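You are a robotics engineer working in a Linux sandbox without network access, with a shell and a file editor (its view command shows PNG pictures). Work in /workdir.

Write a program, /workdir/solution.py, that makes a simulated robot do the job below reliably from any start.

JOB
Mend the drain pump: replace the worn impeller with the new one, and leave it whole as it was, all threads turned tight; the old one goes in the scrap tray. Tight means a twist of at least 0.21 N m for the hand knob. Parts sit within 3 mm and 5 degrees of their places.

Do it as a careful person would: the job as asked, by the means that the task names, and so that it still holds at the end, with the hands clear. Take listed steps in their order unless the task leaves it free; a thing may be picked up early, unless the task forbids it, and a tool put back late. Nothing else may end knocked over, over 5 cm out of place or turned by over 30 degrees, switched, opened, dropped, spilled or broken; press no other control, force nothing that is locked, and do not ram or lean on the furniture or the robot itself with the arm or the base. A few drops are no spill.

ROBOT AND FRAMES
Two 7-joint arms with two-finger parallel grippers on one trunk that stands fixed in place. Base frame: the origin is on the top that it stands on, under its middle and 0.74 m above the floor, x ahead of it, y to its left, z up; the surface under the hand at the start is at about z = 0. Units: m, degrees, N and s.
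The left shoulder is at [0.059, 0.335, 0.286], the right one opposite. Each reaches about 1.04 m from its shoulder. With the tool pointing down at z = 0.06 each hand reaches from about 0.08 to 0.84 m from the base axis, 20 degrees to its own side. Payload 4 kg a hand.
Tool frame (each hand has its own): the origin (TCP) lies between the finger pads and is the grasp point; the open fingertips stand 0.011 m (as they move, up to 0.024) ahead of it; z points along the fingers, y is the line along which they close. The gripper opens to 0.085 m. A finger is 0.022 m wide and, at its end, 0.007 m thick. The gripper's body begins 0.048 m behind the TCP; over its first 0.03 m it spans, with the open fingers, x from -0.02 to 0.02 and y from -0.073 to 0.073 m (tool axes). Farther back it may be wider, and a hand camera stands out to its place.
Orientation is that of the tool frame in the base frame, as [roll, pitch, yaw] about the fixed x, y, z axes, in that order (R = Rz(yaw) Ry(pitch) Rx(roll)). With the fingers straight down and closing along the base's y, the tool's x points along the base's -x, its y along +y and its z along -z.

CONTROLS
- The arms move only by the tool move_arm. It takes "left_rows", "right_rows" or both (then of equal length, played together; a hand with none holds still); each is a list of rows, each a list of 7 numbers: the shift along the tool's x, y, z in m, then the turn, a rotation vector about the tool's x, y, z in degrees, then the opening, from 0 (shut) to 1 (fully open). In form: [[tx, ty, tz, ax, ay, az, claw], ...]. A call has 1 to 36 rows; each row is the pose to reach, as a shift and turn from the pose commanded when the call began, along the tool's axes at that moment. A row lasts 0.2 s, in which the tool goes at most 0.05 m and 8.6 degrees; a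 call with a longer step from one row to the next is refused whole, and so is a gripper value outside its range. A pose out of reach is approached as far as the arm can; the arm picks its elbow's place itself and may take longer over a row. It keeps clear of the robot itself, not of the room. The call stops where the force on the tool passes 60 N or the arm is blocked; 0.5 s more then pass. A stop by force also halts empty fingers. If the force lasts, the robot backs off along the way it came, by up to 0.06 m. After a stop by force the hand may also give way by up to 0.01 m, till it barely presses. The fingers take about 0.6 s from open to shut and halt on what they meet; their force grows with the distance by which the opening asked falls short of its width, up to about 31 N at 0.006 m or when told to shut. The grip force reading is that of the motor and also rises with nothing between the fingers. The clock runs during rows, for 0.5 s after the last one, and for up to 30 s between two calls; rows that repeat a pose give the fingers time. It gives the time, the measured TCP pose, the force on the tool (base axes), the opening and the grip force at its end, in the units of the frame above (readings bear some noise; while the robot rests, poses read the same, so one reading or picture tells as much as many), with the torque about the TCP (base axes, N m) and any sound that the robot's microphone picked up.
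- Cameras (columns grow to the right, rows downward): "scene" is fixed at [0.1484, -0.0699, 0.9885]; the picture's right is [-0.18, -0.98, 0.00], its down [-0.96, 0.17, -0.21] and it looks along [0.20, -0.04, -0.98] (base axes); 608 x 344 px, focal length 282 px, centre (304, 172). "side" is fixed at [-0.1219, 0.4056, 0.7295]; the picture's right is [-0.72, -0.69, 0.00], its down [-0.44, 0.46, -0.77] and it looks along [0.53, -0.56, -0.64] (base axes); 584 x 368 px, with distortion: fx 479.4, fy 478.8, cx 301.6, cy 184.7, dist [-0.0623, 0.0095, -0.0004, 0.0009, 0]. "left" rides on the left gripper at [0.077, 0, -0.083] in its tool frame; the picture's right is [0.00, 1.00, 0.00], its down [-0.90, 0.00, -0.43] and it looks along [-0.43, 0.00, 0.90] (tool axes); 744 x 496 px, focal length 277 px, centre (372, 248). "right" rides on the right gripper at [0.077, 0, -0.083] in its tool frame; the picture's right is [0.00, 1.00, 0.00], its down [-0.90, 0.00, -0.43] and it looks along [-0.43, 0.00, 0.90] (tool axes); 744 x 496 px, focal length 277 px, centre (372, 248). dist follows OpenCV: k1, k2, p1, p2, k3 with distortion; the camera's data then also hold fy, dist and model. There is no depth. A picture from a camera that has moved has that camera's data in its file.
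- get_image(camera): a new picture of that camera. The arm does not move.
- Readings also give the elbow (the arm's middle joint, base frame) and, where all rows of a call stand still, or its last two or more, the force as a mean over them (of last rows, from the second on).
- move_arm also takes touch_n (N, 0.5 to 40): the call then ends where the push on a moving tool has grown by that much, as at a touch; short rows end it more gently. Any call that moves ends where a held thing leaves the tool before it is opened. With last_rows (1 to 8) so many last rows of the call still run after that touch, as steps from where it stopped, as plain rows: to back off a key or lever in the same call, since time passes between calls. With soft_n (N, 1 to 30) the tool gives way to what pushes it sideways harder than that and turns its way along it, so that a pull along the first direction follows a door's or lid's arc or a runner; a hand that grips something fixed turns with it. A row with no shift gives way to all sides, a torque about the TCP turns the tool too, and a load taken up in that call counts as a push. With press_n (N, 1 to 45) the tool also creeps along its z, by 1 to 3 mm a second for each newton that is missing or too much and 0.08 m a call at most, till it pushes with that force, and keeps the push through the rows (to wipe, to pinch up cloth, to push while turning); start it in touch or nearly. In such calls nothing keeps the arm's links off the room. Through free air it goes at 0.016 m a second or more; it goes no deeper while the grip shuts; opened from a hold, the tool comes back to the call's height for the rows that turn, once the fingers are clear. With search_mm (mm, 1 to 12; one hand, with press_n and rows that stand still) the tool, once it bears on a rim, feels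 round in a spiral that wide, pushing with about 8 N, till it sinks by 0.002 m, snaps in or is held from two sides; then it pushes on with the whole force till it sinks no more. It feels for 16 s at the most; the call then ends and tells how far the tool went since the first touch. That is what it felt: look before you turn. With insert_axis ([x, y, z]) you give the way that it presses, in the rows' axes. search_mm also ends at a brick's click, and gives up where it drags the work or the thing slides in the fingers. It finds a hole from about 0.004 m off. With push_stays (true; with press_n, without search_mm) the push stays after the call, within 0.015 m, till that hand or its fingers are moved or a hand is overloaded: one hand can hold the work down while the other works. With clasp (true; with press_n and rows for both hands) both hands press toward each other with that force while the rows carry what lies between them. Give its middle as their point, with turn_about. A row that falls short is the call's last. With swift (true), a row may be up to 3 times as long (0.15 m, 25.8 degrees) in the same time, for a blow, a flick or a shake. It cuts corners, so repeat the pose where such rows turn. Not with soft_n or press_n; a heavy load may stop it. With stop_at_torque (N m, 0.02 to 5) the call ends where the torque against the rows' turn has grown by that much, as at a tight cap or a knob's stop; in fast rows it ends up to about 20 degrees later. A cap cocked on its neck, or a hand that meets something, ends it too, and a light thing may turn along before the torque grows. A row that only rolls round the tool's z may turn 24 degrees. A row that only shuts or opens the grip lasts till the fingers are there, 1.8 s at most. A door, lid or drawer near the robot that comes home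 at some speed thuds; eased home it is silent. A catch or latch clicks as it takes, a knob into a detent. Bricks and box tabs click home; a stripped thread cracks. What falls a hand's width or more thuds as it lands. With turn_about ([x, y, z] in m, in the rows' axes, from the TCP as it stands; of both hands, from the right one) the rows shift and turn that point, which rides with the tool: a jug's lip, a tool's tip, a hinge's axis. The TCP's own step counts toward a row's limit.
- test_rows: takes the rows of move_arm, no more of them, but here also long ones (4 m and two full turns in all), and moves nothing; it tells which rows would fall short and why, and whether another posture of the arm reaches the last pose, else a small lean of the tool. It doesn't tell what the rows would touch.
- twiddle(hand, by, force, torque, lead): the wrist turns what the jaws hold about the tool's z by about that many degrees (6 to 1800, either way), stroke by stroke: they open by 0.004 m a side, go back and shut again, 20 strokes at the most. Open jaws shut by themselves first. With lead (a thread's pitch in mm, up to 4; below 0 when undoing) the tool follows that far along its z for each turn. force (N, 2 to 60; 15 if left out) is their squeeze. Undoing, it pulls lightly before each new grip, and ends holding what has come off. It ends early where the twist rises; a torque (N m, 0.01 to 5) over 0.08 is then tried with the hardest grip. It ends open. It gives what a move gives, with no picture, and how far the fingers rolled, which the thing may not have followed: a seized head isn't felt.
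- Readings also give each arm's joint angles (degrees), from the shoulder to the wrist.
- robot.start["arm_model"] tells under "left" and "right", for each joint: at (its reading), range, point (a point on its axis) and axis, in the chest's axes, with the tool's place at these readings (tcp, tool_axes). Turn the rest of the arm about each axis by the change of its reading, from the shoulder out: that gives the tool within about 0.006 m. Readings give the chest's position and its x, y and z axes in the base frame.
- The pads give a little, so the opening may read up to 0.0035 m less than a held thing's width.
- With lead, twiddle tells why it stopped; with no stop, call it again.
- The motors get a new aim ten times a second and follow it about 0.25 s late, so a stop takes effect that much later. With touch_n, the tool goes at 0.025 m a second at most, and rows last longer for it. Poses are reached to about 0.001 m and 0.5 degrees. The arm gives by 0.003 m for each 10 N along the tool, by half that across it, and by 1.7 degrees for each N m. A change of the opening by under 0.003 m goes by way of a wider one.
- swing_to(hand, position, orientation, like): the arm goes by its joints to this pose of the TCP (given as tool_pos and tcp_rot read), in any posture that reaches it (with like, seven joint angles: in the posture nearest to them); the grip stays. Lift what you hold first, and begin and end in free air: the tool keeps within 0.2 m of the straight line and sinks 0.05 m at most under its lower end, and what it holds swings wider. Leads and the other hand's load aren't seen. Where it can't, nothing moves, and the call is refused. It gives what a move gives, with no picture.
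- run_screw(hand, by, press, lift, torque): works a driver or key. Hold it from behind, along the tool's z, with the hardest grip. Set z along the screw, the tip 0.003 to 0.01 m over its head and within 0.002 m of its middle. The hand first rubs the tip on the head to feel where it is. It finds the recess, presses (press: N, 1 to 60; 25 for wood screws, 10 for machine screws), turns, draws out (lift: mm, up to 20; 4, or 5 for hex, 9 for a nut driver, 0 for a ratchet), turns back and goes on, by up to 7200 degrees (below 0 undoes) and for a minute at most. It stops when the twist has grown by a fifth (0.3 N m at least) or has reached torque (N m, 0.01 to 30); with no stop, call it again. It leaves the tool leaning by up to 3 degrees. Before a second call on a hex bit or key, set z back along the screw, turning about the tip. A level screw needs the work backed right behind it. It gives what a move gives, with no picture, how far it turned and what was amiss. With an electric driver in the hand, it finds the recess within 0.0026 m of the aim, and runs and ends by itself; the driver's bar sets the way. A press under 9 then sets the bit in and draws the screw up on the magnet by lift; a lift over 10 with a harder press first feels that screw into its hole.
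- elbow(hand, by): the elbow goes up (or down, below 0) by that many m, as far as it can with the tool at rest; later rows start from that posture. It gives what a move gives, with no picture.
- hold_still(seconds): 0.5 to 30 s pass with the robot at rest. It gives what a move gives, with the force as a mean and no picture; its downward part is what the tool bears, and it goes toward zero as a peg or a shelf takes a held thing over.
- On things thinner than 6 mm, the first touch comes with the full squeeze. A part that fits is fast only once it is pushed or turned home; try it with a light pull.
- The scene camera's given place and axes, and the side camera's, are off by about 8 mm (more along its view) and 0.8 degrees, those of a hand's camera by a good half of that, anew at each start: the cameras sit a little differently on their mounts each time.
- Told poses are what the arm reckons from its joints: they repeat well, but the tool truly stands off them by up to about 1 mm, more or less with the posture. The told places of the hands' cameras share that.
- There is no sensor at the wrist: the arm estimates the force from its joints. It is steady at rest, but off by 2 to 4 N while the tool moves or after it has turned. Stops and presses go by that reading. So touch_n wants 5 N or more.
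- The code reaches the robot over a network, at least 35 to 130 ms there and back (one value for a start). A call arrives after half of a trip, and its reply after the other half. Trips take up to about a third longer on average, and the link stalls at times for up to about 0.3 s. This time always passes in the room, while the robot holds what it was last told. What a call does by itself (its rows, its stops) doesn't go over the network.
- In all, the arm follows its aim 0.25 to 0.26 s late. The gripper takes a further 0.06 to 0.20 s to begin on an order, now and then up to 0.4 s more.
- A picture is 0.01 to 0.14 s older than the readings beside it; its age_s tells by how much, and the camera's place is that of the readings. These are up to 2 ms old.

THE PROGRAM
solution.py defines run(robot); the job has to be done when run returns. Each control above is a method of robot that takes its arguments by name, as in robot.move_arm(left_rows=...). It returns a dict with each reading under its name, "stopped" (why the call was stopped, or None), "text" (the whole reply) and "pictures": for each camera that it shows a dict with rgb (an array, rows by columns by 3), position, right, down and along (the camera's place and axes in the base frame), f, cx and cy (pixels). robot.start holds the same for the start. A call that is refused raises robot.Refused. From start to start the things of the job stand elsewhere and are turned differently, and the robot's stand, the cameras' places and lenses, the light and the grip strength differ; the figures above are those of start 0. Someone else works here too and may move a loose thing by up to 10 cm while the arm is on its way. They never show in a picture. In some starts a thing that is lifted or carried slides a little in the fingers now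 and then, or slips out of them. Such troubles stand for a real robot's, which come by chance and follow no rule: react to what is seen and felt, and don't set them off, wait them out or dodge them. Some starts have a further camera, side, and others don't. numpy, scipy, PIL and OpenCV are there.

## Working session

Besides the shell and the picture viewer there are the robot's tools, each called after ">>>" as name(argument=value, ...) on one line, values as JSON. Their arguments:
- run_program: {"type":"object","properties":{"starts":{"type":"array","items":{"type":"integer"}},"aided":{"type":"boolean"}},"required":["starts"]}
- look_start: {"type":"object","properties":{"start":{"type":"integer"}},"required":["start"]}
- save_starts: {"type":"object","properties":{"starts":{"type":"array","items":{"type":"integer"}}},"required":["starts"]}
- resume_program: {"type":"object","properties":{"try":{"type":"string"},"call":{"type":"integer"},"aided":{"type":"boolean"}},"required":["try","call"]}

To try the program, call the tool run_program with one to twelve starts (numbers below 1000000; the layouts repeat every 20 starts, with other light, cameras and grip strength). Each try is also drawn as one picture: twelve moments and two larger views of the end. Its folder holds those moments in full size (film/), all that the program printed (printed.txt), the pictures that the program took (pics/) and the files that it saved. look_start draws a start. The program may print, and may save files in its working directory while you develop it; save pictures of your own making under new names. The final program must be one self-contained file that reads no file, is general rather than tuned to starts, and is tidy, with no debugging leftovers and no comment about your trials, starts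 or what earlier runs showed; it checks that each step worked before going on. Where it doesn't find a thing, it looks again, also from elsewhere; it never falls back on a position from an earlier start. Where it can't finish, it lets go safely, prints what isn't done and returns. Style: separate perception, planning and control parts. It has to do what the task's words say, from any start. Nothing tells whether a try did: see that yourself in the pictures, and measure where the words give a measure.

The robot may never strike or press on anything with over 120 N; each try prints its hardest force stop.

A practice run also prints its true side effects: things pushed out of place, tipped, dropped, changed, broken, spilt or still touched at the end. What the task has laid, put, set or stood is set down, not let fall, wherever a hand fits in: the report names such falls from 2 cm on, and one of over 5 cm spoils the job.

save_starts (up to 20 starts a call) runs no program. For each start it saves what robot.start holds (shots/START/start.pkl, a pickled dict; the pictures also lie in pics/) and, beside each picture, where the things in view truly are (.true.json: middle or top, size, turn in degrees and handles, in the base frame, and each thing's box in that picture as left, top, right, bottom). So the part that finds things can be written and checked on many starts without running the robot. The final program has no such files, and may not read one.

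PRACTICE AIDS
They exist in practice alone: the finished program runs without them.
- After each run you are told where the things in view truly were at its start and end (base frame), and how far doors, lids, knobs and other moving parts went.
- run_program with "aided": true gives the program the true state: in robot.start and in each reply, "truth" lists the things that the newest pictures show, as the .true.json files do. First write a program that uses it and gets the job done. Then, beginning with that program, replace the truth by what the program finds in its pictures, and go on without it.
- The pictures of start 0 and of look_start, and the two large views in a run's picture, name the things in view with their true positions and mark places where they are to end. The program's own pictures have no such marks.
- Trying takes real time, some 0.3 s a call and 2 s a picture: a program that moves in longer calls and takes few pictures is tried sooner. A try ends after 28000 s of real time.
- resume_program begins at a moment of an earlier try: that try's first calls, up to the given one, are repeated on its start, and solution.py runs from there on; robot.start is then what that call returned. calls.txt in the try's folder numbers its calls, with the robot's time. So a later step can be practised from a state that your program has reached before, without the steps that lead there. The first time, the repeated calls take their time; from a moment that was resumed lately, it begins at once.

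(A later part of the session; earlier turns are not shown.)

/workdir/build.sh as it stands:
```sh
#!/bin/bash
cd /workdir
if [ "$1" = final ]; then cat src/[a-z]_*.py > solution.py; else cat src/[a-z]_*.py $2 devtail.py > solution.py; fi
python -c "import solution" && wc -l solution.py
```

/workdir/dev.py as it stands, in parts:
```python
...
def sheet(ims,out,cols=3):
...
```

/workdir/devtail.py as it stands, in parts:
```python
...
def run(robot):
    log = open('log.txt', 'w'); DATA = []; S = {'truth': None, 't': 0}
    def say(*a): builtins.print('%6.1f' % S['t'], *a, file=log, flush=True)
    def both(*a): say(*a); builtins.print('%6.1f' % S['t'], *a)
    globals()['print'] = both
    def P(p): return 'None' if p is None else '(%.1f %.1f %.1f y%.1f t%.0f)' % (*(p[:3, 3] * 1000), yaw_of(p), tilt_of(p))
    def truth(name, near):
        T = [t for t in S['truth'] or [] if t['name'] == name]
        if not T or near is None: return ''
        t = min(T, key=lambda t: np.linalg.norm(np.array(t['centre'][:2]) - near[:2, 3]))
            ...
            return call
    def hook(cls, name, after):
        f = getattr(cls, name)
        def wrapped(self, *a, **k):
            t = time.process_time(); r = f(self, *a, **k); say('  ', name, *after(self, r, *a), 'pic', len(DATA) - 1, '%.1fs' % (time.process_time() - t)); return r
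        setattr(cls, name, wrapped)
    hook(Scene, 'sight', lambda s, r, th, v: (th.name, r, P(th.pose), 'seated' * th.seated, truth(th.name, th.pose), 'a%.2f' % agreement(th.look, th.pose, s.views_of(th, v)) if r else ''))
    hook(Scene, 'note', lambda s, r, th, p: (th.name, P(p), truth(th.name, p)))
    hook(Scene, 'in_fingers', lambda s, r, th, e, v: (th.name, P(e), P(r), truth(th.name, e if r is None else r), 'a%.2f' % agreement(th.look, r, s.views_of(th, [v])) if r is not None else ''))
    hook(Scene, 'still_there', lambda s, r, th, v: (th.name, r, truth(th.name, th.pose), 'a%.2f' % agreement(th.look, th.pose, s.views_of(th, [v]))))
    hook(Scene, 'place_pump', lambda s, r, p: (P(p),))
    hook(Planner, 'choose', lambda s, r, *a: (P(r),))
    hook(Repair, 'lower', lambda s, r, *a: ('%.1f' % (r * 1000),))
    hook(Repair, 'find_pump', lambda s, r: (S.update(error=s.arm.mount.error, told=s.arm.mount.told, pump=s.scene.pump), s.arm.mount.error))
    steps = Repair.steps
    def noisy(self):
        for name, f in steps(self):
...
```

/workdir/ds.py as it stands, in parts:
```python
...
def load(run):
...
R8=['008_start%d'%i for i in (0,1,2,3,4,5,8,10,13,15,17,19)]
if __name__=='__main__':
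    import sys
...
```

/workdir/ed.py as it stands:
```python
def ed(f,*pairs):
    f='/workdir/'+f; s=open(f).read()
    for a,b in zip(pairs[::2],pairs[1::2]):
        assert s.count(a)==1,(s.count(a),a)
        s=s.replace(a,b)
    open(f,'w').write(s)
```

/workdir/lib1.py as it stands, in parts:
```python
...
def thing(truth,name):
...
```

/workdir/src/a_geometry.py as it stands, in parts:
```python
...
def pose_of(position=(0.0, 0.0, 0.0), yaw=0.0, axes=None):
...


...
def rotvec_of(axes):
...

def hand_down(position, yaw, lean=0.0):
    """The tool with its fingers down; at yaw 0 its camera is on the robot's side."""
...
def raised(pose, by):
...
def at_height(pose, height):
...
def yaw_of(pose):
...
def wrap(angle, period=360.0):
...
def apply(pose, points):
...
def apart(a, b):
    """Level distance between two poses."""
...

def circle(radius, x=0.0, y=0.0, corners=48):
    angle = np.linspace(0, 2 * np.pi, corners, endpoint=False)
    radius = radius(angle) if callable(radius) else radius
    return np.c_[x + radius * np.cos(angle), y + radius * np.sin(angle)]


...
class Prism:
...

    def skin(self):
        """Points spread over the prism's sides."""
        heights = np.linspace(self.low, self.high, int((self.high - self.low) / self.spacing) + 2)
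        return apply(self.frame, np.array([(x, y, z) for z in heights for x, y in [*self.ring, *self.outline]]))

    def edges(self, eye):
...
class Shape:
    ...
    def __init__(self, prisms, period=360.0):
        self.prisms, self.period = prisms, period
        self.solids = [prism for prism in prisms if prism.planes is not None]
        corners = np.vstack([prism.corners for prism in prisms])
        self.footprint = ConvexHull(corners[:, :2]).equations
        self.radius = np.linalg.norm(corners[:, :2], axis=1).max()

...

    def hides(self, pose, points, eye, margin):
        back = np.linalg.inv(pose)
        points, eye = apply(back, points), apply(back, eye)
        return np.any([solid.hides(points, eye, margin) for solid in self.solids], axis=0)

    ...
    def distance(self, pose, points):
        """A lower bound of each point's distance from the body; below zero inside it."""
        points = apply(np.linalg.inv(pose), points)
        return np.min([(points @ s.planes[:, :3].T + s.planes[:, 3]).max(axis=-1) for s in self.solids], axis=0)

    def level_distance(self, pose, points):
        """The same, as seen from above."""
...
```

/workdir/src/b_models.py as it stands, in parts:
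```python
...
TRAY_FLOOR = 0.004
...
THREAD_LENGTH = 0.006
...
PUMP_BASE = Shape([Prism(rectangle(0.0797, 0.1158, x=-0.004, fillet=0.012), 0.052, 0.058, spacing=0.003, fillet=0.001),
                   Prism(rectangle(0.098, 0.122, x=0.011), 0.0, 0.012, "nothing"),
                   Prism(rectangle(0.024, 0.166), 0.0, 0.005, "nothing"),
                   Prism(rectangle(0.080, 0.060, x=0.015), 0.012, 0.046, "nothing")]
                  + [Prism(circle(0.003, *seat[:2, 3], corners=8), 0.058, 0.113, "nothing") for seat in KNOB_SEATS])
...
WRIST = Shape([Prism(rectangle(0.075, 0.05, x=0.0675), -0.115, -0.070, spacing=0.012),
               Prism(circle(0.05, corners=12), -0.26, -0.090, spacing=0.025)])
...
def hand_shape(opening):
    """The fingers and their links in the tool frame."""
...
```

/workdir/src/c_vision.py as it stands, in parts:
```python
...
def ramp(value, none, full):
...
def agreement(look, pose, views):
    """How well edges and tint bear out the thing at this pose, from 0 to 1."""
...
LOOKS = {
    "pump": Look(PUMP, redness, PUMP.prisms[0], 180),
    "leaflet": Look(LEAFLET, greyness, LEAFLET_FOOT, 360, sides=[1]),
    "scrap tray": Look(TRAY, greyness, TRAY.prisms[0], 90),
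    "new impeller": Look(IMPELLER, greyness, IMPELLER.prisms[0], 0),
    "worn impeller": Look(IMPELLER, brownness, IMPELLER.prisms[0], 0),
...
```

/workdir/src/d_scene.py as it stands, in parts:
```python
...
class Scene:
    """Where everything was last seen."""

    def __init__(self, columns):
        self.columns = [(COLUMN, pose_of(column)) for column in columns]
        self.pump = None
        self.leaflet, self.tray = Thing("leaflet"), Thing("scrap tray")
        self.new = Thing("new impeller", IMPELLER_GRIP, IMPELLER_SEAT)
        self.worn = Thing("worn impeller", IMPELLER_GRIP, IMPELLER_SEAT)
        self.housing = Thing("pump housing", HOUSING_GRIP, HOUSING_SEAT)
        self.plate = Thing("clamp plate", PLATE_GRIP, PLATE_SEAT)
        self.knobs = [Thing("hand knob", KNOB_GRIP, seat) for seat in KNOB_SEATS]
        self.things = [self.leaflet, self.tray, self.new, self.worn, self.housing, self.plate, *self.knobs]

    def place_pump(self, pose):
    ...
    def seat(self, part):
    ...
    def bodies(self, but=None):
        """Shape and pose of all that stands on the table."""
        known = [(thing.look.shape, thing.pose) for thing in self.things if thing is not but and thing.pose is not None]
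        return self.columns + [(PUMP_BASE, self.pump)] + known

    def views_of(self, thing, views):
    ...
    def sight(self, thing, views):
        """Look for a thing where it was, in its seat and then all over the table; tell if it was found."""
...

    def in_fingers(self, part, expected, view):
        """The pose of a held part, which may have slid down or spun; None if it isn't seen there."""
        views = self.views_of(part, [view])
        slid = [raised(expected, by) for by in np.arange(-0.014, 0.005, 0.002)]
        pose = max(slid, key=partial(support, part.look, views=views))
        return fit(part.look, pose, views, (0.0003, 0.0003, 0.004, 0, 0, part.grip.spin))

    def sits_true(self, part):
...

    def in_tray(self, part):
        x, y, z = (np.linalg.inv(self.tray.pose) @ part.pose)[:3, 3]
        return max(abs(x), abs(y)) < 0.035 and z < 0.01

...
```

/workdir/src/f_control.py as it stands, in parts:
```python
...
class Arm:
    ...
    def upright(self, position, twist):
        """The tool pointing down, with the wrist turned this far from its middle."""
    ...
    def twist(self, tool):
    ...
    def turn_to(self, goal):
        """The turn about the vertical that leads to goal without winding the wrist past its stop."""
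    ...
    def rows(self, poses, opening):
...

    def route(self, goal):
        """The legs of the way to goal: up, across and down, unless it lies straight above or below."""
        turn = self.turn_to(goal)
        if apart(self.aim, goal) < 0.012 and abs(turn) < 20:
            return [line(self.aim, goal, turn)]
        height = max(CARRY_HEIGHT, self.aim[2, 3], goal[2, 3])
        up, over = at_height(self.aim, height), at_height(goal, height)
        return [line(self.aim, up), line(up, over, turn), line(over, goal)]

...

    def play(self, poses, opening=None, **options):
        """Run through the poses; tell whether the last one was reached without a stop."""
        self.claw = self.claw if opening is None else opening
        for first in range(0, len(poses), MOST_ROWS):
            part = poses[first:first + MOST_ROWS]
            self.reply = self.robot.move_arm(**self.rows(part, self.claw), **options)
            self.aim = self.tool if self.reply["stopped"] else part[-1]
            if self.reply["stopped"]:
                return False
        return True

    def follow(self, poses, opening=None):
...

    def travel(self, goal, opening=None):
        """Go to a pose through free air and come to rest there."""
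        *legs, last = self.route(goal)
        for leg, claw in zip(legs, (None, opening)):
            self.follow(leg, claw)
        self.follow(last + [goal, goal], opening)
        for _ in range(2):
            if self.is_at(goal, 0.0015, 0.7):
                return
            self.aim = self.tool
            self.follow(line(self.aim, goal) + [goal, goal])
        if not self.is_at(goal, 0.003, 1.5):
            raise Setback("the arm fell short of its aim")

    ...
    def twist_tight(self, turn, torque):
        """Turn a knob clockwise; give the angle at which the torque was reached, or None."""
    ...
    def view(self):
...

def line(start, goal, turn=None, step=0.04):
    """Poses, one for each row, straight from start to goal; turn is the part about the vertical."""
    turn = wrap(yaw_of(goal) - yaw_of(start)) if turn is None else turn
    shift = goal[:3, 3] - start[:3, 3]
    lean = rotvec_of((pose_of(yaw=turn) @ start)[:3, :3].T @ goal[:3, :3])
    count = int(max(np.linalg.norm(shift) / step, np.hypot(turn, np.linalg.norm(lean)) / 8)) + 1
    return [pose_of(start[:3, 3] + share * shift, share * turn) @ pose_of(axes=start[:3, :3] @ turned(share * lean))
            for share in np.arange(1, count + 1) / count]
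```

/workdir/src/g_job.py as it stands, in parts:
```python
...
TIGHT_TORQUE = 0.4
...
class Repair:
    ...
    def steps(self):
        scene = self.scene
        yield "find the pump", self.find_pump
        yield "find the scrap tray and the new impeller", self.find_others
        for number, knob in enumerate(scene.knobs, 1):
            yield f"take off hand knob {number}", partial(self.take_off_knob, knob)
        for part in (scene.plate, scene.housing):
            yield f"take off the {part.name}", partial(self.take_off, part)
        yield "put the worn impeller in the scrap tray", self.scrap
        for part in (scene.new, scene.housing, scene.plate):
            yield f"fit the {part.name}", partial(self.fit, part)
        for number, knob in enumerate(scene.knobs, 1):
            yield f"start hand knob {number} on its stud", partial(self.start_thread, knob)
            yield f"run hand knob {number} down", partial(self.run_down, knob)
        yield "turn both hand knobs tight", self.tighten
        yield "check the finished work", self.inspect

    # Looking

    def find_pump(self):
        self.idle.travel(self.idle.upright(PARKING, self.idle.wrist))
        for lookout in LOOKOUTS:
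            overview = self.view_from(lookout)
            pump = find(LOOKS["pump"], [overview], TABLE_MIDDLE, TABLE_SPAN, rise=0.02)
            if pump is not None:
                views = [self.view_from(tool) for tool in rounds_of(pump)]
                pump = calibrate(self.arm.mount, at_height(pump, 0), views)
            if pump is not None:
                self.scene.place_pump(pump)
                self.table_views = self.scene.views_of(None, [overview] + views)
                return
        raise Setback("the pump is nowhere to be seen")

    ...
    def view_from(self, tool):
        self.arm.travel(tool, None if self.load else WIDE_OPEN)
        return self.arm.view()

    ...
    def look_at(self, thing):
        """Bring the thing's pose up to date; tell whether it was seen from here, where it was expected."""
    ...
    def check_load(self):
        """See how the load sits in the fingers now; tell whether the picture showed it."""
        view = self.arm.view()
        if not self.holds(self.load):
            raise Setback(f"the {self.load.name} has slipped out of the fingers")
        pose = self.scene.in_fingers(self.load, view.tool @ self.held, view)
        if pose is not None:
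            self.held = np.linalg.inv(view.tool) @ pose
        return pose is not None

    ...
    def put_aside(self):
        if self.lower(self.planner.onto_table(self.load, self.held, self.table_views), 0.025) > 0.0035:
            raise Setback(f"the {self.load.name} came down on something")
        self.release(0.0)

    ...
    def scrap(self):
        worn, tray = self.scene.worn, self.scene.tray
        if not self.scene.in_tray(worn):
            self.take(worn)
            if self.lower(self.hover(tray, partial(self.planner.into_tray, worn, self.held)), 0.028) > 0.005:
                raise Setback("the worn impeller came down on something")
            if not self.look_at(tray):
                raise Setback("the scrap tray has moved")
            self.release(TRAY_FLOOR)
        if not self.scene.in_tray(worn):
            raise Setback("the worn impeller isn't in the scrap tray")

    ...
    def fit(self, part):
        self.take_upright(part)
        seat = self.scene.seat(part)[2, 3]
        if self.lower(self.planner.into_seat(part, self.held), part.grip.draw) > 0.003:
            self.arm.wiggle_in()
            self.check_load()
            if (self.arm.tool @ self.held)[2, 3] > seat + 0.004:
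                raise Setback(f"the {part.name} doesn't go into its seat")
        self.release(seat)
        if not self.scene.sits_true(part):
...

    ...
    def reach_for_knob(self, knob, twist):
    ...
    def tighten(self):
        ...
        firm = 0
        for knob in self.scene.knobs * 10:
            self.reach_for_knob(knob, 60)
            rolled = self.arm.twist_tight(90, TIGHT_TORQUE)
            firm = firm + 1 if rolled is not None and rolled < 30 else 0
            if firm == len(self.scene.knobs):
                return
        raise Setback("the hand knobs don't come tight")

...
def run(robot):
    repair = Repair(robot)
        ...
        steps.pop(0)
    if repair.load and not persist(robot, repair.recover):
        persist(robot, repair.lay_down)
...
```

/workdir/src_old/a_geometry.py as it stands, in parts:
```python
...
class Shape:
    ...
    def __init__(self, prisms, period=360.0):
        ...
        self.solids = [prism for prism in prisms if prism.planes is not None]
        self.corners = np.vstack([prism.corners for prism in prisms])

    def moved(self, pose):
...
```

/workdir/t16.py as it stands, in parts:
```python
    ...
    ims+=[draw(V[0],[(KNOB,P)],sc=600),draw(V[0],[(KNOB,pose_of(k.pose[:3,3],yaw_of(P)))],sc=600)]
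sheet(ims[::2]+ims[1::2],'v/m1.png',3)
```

```bash
cd /workdir && cp -r src src_011 && python - <<'E'
from ed import ed
import re
# ---- geometry: line() belongs with the geometry
s=open('src/f_control.py').read()
i=s.index('def line('); line=s[i:]; open('src/f_control.py','w').write(s[:i])
ed('src/a_geometry.py','def circle(radius',line+'def circle(radius',
'''    def hides(self, pose, points, eye, margin):
        back''','''    def skin(self):
        return np.vstack([prism.skin() for prism in self.prisms])

    def hides(self, pose, points, eye, margin):
        back''',
'''        heights = np.linspace(self.low, self.high, int((self.high - self.low) / self.spacing) + 2)
        return apply(self.frame, np.array([(x, y, z) for z in heights for x, y in [*self.ring, *self.outline]]))''',
'''        heights = np.linspace(self.low, self.high, int((self.high - self.low) / self.spacing) + 2)
        return apply(self.frame, np.array([(x, y, z) for z in heights for x, y in [*self.ring, *self.outline]]))''',
'''        corners = np.vstack([prism.corners for prism in prisms])
        self.footprint = ConvexHull(corners[:, :2]).equations
        self.radius = np.linalg.norm(corners[:, :2], axis=1).max()''',
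'''        self.corners = np.vstack([prism.corners for prism in prisms])
        self.radius = np.linalg.norm(self.corners[:, :2], axis=1).max()''',
'''        points = apply(np.linalg.inv(pose), points)
        return (points[:, :2] @ self.footprint[:, :2].T + self.footprint[:, 2]).max(axis=1)''',
'''        footprint = ConvexHull(apply(pose, self.corners)[:, :2]).equations
        return (points[:, :2] @ footprint[:, :2].T + footprint[:, 2]).max(axis=1)''')
ed('src/f_control.py',s[s.index('    def route('):s.index('    def play(')],
'''    def reaches(self, legs):
        poses = [pose for leg in legs for pose in leg[::-5][::-1]]
        return self.robot.test_rows(**self.rows(poses, self.claw))["text"].startswith("every row is in reach")

''',
'''    def travel(self, goal, opening=None):
        """Go to a pose through free air and come to rest there."""
        *legs, last = self.route(goal)
        for leg, claw in zip(legs, (None, opening)):
            self.follow(leg, claw)
        self.follow(last + [goal, goal], opening)''',
'''    def travel(self, legs, opening=None):
        """Go along a route through free air and come to rest; the fingers move only once the hand is up."""
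        goal = legs[-1][-1]
        for leg, claw in zip(legs[:-1], (None, opening)):
            self.follow(leg, claw)
        self.follow(legs[-1] + [goal, goal], opening)''')
ed('src/d_scene.py','''    """Where everything was last seen."""''','''    """Where everything was last seen; load is the part in the hand and held its pose in the tool frame."""''',
'''        self.pump = None
''','''        self.pump, self.load, self.held = None, None, None
''',
'''        known = [(thing.look.shape, thing.pose) for thing in self.things if thing is not but and thing.pose is not None]
        return self.columns + [(PUMP_BASE, self.pump)] + known''',
'''        things = [(thing.look.shape, thing.pose) for thing in self.things if thing not in (but, self.load)]
        return [(shape, pose) for shape, pose in self.columns + [(PUMP_BASE, self.pump)] + things if pose is not None]''',
'''    def in_fingers(self, part, expected, view):
        """The pose of a held part, which may have slid down or spun; None if it isn't seen there."""
        views = self.views_of(part, [view])
        slid = [raised(expected, by) for by in np.arange(-0.014, 0.005, 0.002)]
        pose = max(slid, key=partial(support, part.look, views=views))
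        return fit(part.look, pose, views, (0.0003, 0.0003, 0.004, 0, 0, part.grip.spin))
''','''    def sight_load(self, view):
        """See how far the load has slid down or spun between the fingers."""
        look, views = self.load.look, self.views_of(self.load, [view])
        slid = [raised(view.tool @ self.held, by) for by in np.arange(-0.014, 0.005, 0.002)]
        pose = max(slid, key=partial(support, look, views=views))
        pose = fit(look, pose, views, (0.0003, 0.0003, 0.004, 0, 0, self.load.grip.spin))
        if pose is not None:
            self.held = np.linalg.inv(view.tool) @ pose
''',
'''    def in_tray(self''','''    def looks_whole(self, views):
        pose = fit(LOOKS["pump"], self.pump, views, (0.003, 0.003, 0.003, 0, 0, 4))
        return (pose is not None and apart(pose, self.pump) < 0.003
                and all(self.sight(part, views) and self.sits_true(part) for part in (self.plate, *self.knobs)))

    def in_tray(self''')
E
cat > src/e_planning.py <<'E'
# ======================================================================================
# Planning
# ======================================================================================

CARRY_HEIGHT = 0.20
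LOOKOUTS = [hand_down((0.30, y, 0.33), yaw) for y, yaw in ((-0.12, 0), (0.12, 0), (0.15, 180), (-0.15, 180))]
PARKING = (0.36, 0.50, 0.42)
DETOURS = sorted(itertools.product(np.arange(-3, 4) * 0.04, np.arange(4) * 0.06), key=np.linalg.norm)
WRIST_RANGE = 165
STROKE = 288


class Setback(Exception):
    """A step didn't work out."""


def rounds_of(pump):
    """Tool poses from which the camera sees the pump from four sides and from straight above."""
    sides = [hand_down((0, 0, 0.175), yaw) for yaw in (0, -90, -180, -270)]
    return [at_height(pump, 0) @ pose for pose in [hand_down((0.035, 0, 0.175), 0, -25)] + sides]


class Planner:
    """Chooses routes, grasps and places that the arm reaches and where the hand has room."""

    def __init__(self, scene, arm):
        self.scene, self.arm = scene, arm

    def room(self, points, but=None):
        return min(shape.distance(pose, points).min() for shape, pose in self.scene.bodies(but))

    def route(self, goal):
        """The legs of the way to goal: up, across and down, unless it lies straight above or below."""
        start, turn = self.arm.aim, self.arm.turn_to(goal)
        if apart(start, goal) < 0.012 and np.linalg.norm(rotvec_of(np.linalg.inv(start) @ goal)) < 20 and abs(turn) < 20:
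            return [line(start, goal, turn)]
        height = max(CARRY_HEIGHT, start[2, 3], goal[2, 3])
        up, over = at_height(start, height), at_height(goal, height)
        across = line(up, over, turn, step=0.02 if self.scene.load else 0.04)
        return [line(start, up) if height > start[2, 3] + 0.002 else [], self.detour(up, across), line(over, goal)]

    def detour(self, start, poses):
        """A straight leg, bowed aside or upward as far as hand and load need to pass what is in the way."""
        outline = np.vstack([hand_shape(self.arm.opening).corners, WRIST.skin()])
        if self.scene.load:
            outline = np.vstack([outline, apply(self.scene.held, self.scene.load.look.shape.corners)])
        aside = np.cross((0, 0, 1), poses[-1][:3, 3] - start[:3, 3]) / max(apart(start, poses[-1]), 0.1)
        bow = np.sin(np.linspace(0, np.pi, len(poses) + 1)[1:])
        wanted = min(0.02, 0.9 * self.room(np.vstack([apply(pose, outline) for pose in (start, poses[-1])])))
        for side, up in DETOURS:
            bowed = [raised(pose_of(share * side * aside) @ pose, share * up) for share, pose in zip(bow, poses)]
            if all(self.room(apply(pose, outline)) >= wanted for pose in bowed[:-1]):
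                return bowed
        return poses

    def choose(self, options, opening, part):
        """Of (tool pose, cost) pairs, the pose that is cheapest once room and turning are counted in."""
        hand = np.vstack([hand_shape(opening).skin(), WRIST.skin()])
        ranked = []
        for tool, cost in options:
            points = apply(tool, hand)
            room = self.room(points, but=part)
            if room > -0.002 and points[:, 2].min() > 0 and abs(self.arm.twist(tool)) < WRIST_RANGE:
                ranked.append((cost + 3000 * max(0, 0.015 - room) + abs(self.arm.turn_to(tool)) / 30, tool))
        ranked.sort(key=lambda entry: entry[0])
        return next((tool for _, tool in ranked if self.arm.reaches(self.route(tool))), None)

    def grasp(self, part):
        """The tool's pose for taking a part; it leans only where no upright grasp will do."""
        grip, pads = part.grip, 0.018
        for lean in (0, 10, 20, 30):
            options = [(part.pose @ hand_down((0, 0, grip.height - pads), yaw, way) @ pose_of((0, 0, -pads)),
                        abs(wrap(yaw, part.look.shape.period)) * grip.spin / 30)
                       for yaw in grip.yaws for way in {lean, -lean}]
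            tool = self.choose(options, grip.opening, part)
            if tool is not None:
                return tool
        raise Setback(f"the hand can't get at the {part.name}")

    def stud_grasp(self, knob, twist):
        """The tool's pose on the flats of a knob on its stud, with the wrist near this twist."""
        position = raised(self.scene.seat(knob), THREAD_LENGTH + knob.grip.height)[:3, 3]
        yaw = yaw_of(self.arm.upright(position, twist))
        return hand_down(position, yaw + wrap(yaw_of(knob.pose) - yaw, knob.grip.yaws.step))

    def delivery(self, place, turns):
        """The tool's pose that has the load at a place, turned by any of these angles."""
        options = [(place @ pose_of(yaw=turn) @ np.linalg.inv(self.scene.held), 0) for turn in turns]
        return self.choose(options, self.scene.load.grip.opening, self.scene.load)

    def into_seat(self):
        part = self.scene.load
        tool = self.delivery(self.scene.seat(part), np.arange(0, 360, part.look.shape.period))
        if tool is None:
            raise Setback(f"the {part.name} can't be fitted with this grasp")
        return tool

    def into_tray(self):
        tool = self.delivery(at_height(self.scene.tray.pose, TRAY_FLOOR), range(0, 360, 30))
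        if tool is None:
            raise Setback("the hand can't get at the scrap tray")
        return tool

    def free_spots(self, views):
        """Bare places for the load near the pump and well within reach, the best first."""
        radius = self.scene.load.look.shape.radius
        spots = np.array(list(itertools.product(np.arange(0.14, 0.6, 0.01), np.arange(-0.4, 0.4, 0.01), [0.0])))
        gap = np.min([shape.level_distance(pose, spots) for shape, pose in self.scene.bodies()], axis=0) - radius
        crowd = np.min([shape.level_distance(pose, spots) for shape, pose in self.scene.columns], axis=0)
        reach = np.linalg.norm(spots[:, :2] - self.arm.shoulder, axis=1)
        bare = np.mean([self.scene.bare(spots + (x, y, 0), views) for x, y in circle(radius, corners=8)], axis=0)
        cost = (np.linalg.norm(spots - self.scene.pump[:3, 3], axis=1) + 0.3 * ramp(gap, 0.035, 0.01)
                + 0.2 * ramp(crowd, 0.16, 0.08) + 0.4 * ramp(abs(reach - 0.46), 0.13, 0.24) + 0.5 * (1 - bare))
        return spots[gap > 0.01][np.argsort(cost[gap > 0.01])[:60:3]]

    def onto_table(self, views):
        for spot in self.free_spots(views):
            tool = self.delivery(pose_of(spot, yaw_of(self.scene.pump)), range(0, 360, 45))
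            if tool is not None:
                return tool
        raise Setback(f"there is no free spot for the {self.scene.load.name}")


E
cat > t17.py <<'E'
from dev import *
import json,time,pickle
def layout(i):
    T={}
    for f in glob.glob(f'shots/{i}/pics/*.true.json'):
        j=json.load(open(f))
        for t in (j if isinstance(j,list) else j.get('things',j)): T[t['name']]=t
    sc=Scene([(.06,-.33),(.06,.33),(0,0)]); sc.place_pump(pose_of(T['clamp plate']['centre'][:2]))
    for th in (sc.leaflet,sc.tray,sc.new):
        t=T[th.name]; th.pose=pose_of(t['centre'][:2],t['yaw']+90)
    sc.leaflet.pose=sc.leaflet.pose@pose_of((-.0965,0))
    sc.bare=lambda p,v:np.ones(len(p))
    return sc
class A(Arm):
    def __init__(s): s.shoulder=np.array([.06,-.33]); s.claw=0
    opening=0.03
    wrist=property(lambda s:s.twist(s.aim))
    def reaches(s,l): return True
def px(p): return np.c_[(0.45-p[:,1])*450,(0.7-p[:,0])*450].astype(np.int32)
if __name__=='__main__':
  ims=[]
  for i in range(20):
    sc=layout(i); a=A(); pl=Planner(sc,a); im=np.full((330,400,3),255,np.uint8); t0=time.time()
    for p in (*sc.knobs,sc.plate,sc.housing,sc.worn):
        g=p.pose@hand_down((0,0,p.grip.height),-90); sc.load=p; sc.held=np.linalg.inv(g)@p.pose; a.aim=raised(g,p.grip.draw)
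        t=pl.into_tray() if p is sc.worn else pl.onto_table([]); R=pl.route(t); p.pose=t@sc.held; sc.load=None
        cv2.polylines(im,[px(np.array([q[:3,3] for l in R for q in l]))],False,(255,0,0) if max(q[2,3] for q in R[1])>.21 else (0,160,0))
    for s,P in sc.bodies(): cv2.polylines(im,[cv2.convexHull(px(apply(P,s.corners)))],True,(0,0,0))
    for r in (.23,.71): cv2.polylines(im,[px(circle(r,.06,-.33))],True,(180,180,255))
    cv2.putText(im,str(i),(5,15),0,.5,(0,0,0)); ims.append(im); print('%.1f'%(time.time()-t0),end=' ')
  sheet(ims,'v/m1.png',5)
E
python t17.py
```

```text
0.4 0.4 0.4 0.3 0.4 0.7 0.5 0.4 0.9 0.5 1.3 0.5 0.4 0.4 0.4 0.5 0.5 0.3 0.4 0.4 
```

View /workdir/v/m1.png

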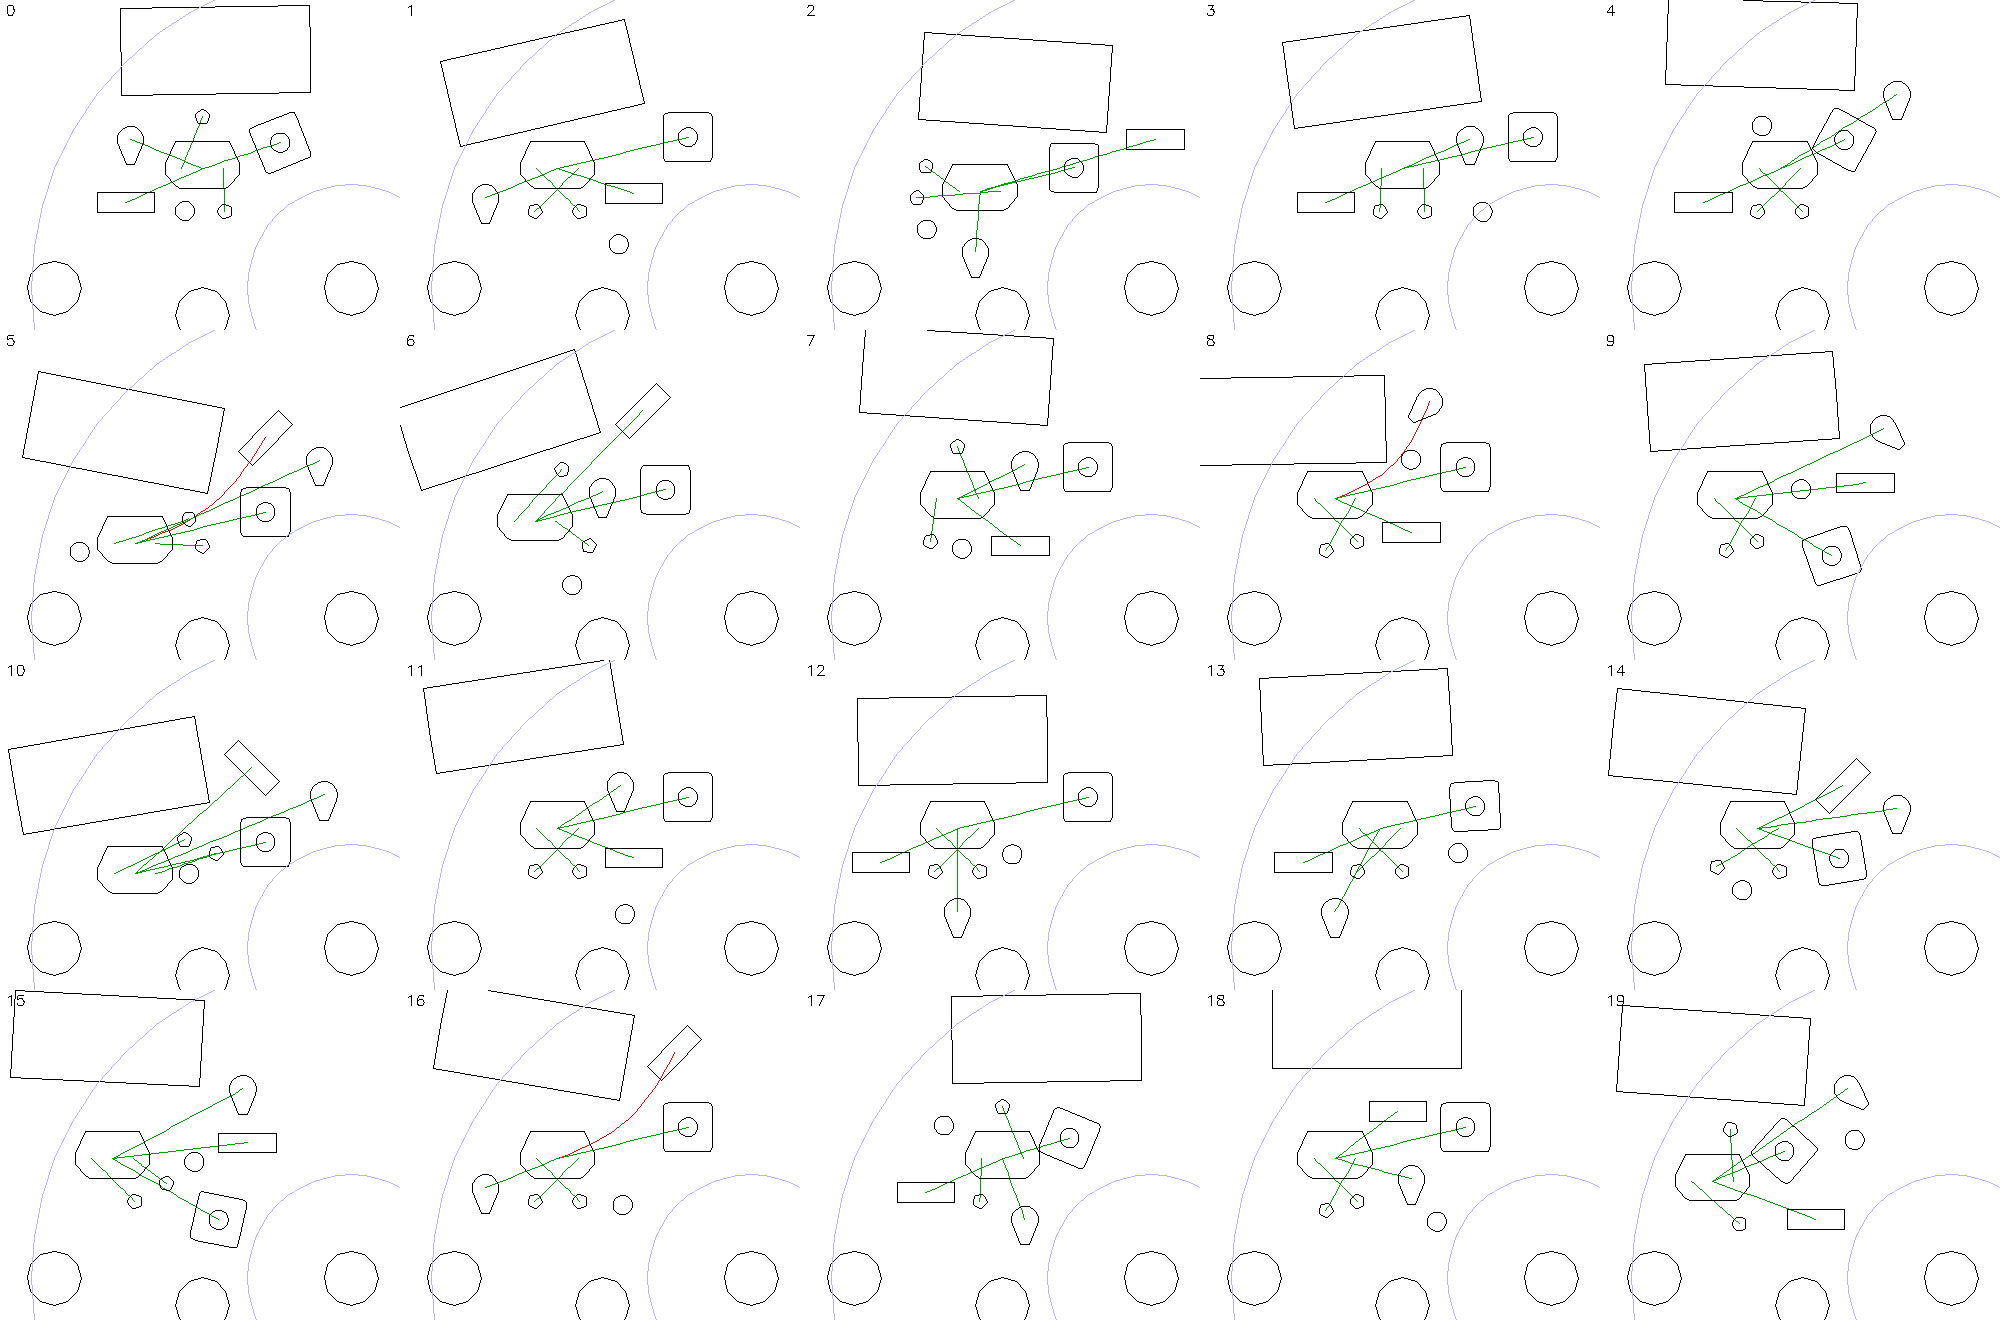

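```bash
cd /workdir && python - <<'E'
from ed import ed
import re
ed('src/e_planning.py','np.arange(0.14, 0.6, 0.01)','np.arange(0.14, 0.52, 0.01)')
s=open('src/g_job.py').read()
s=s.replace('        self.load, self.held = None, None\n','')
s=s.replace('self.arm.travel(','self.go(')
s=s.replace('self.planner.onto_table(self.load, self.held, self.table_views)','self.planner.onto_table(self.table_views)')
s=s.replace('partial(self.planner.into_tray, worn, self.held)','self.planner.into_tray').replace('self.planner.into_seat(part, self.held)','self.planner.into_seat()')
s=s.replace('self.load','self.scene.load').replace('self.held','self.scene.held').replace('repair.load','repair.scene.load')
open('src/g_job.py','w').write(s)
ed('src/g_job.py',
'''        self.idle.travel(self.idle.upright(PARKING, self.idle.wrist))
''','''        self.idle.travel(Planner(self.scene, self.idle).route(self.idle.upright(PARKING, self.idle.wrist)))
''',
'''    # Looking
''','''    def go(self, goal, opening=None):
        self.arm.travel(self.planner.route(goal), opening)

    # Looking
''',
'''        """See how the load sits in the fingers now; tell whether the picture showed it."""
        view = self.arm.view()
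''','',
'''        pose = self.scene.in_fingers(self.scene.load, view.tool @ self.scene.held, view)
        if pose is not None:
            self.scene.held = np.linalg.inv(view.tool) @ pose
        return pose is not None
''','''        self.scene.sight_load(self.arm.view())
''',
'''        for knob in self.scene.knobs * 10:
            self.reach_for_knob(knob, 60)
            rolled = self.arm.twist_tight(90, TIGHT_TORQUE)
            firm = firm + 1 if rolled is not None and rolled < 30 else 0
            if firm == len(self.scene.knobs):
''','''        for knob in self.scene.knobs * 10:
            self.reach_for_knob(knob, 60)
            rolled = self.arm.twist_tight(90, TIGHT_TORQUE)
            firm = firm + 1 if rolled is not None else 0
            if firm == 2 * len(self.scene.knobs):
''',
'''        scene = self.scene
        views = [self.view_from(tool) for tool in rounds_of(scene.pump)[1:3]]
        for part in (scene.housing, scene.plate, *scene.knobs):
            if not (scene.sight(part, views) and scene.sits_true(part)):
                raise Setback(f"the {part.name} isn't seen in its place")
''','''        scene = self.scene
        self.go(self.arm.upright((*scene.tray.pose[:2, 3], CARRY_HEIGHT), self.arm.wrist))
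        self.look_at(scene.tray)
        self.look_at(scene.worn)
        self.scrap()
        if not scene.looks_whole([self.view_from(tool) for tool in rounds_of(scene.pump)[1:3]]):
            raise Setback("the pump doesn't look whole")
''')
ed('devtail.py',
'''    hook(Scene, 'in_fingers', lambda s, r, th, e, v: (th.name, P(e), P(r), truth(th.name, e if r is None else r), 'a%.2f' % agreement(th.look, r, s.views_of(th, [v])) if r is not None else ''))''',
'''    hook(Scene, 'sight_load', lambda s, r, v: (s.load.name, P(v.tool @ s.held), truth(s.load.name, v.tool @ s.held), 'a%.2f' % agreement(s.load.look, v.tool @ s.held, s.views_of(s.load, [v]))))
    hook(Scene, 'looks_whole', lambda s, r, v: (r, 'a%.2f' % agreement(LOOKS['pump'], s.pump, v)))''',
"    log = open('log.txt', 'w');","    np.set_printoptions(suppress=True); log = open('log.txt', 'w');")
E
./build.sh
```

```text
1299 solution.py
```

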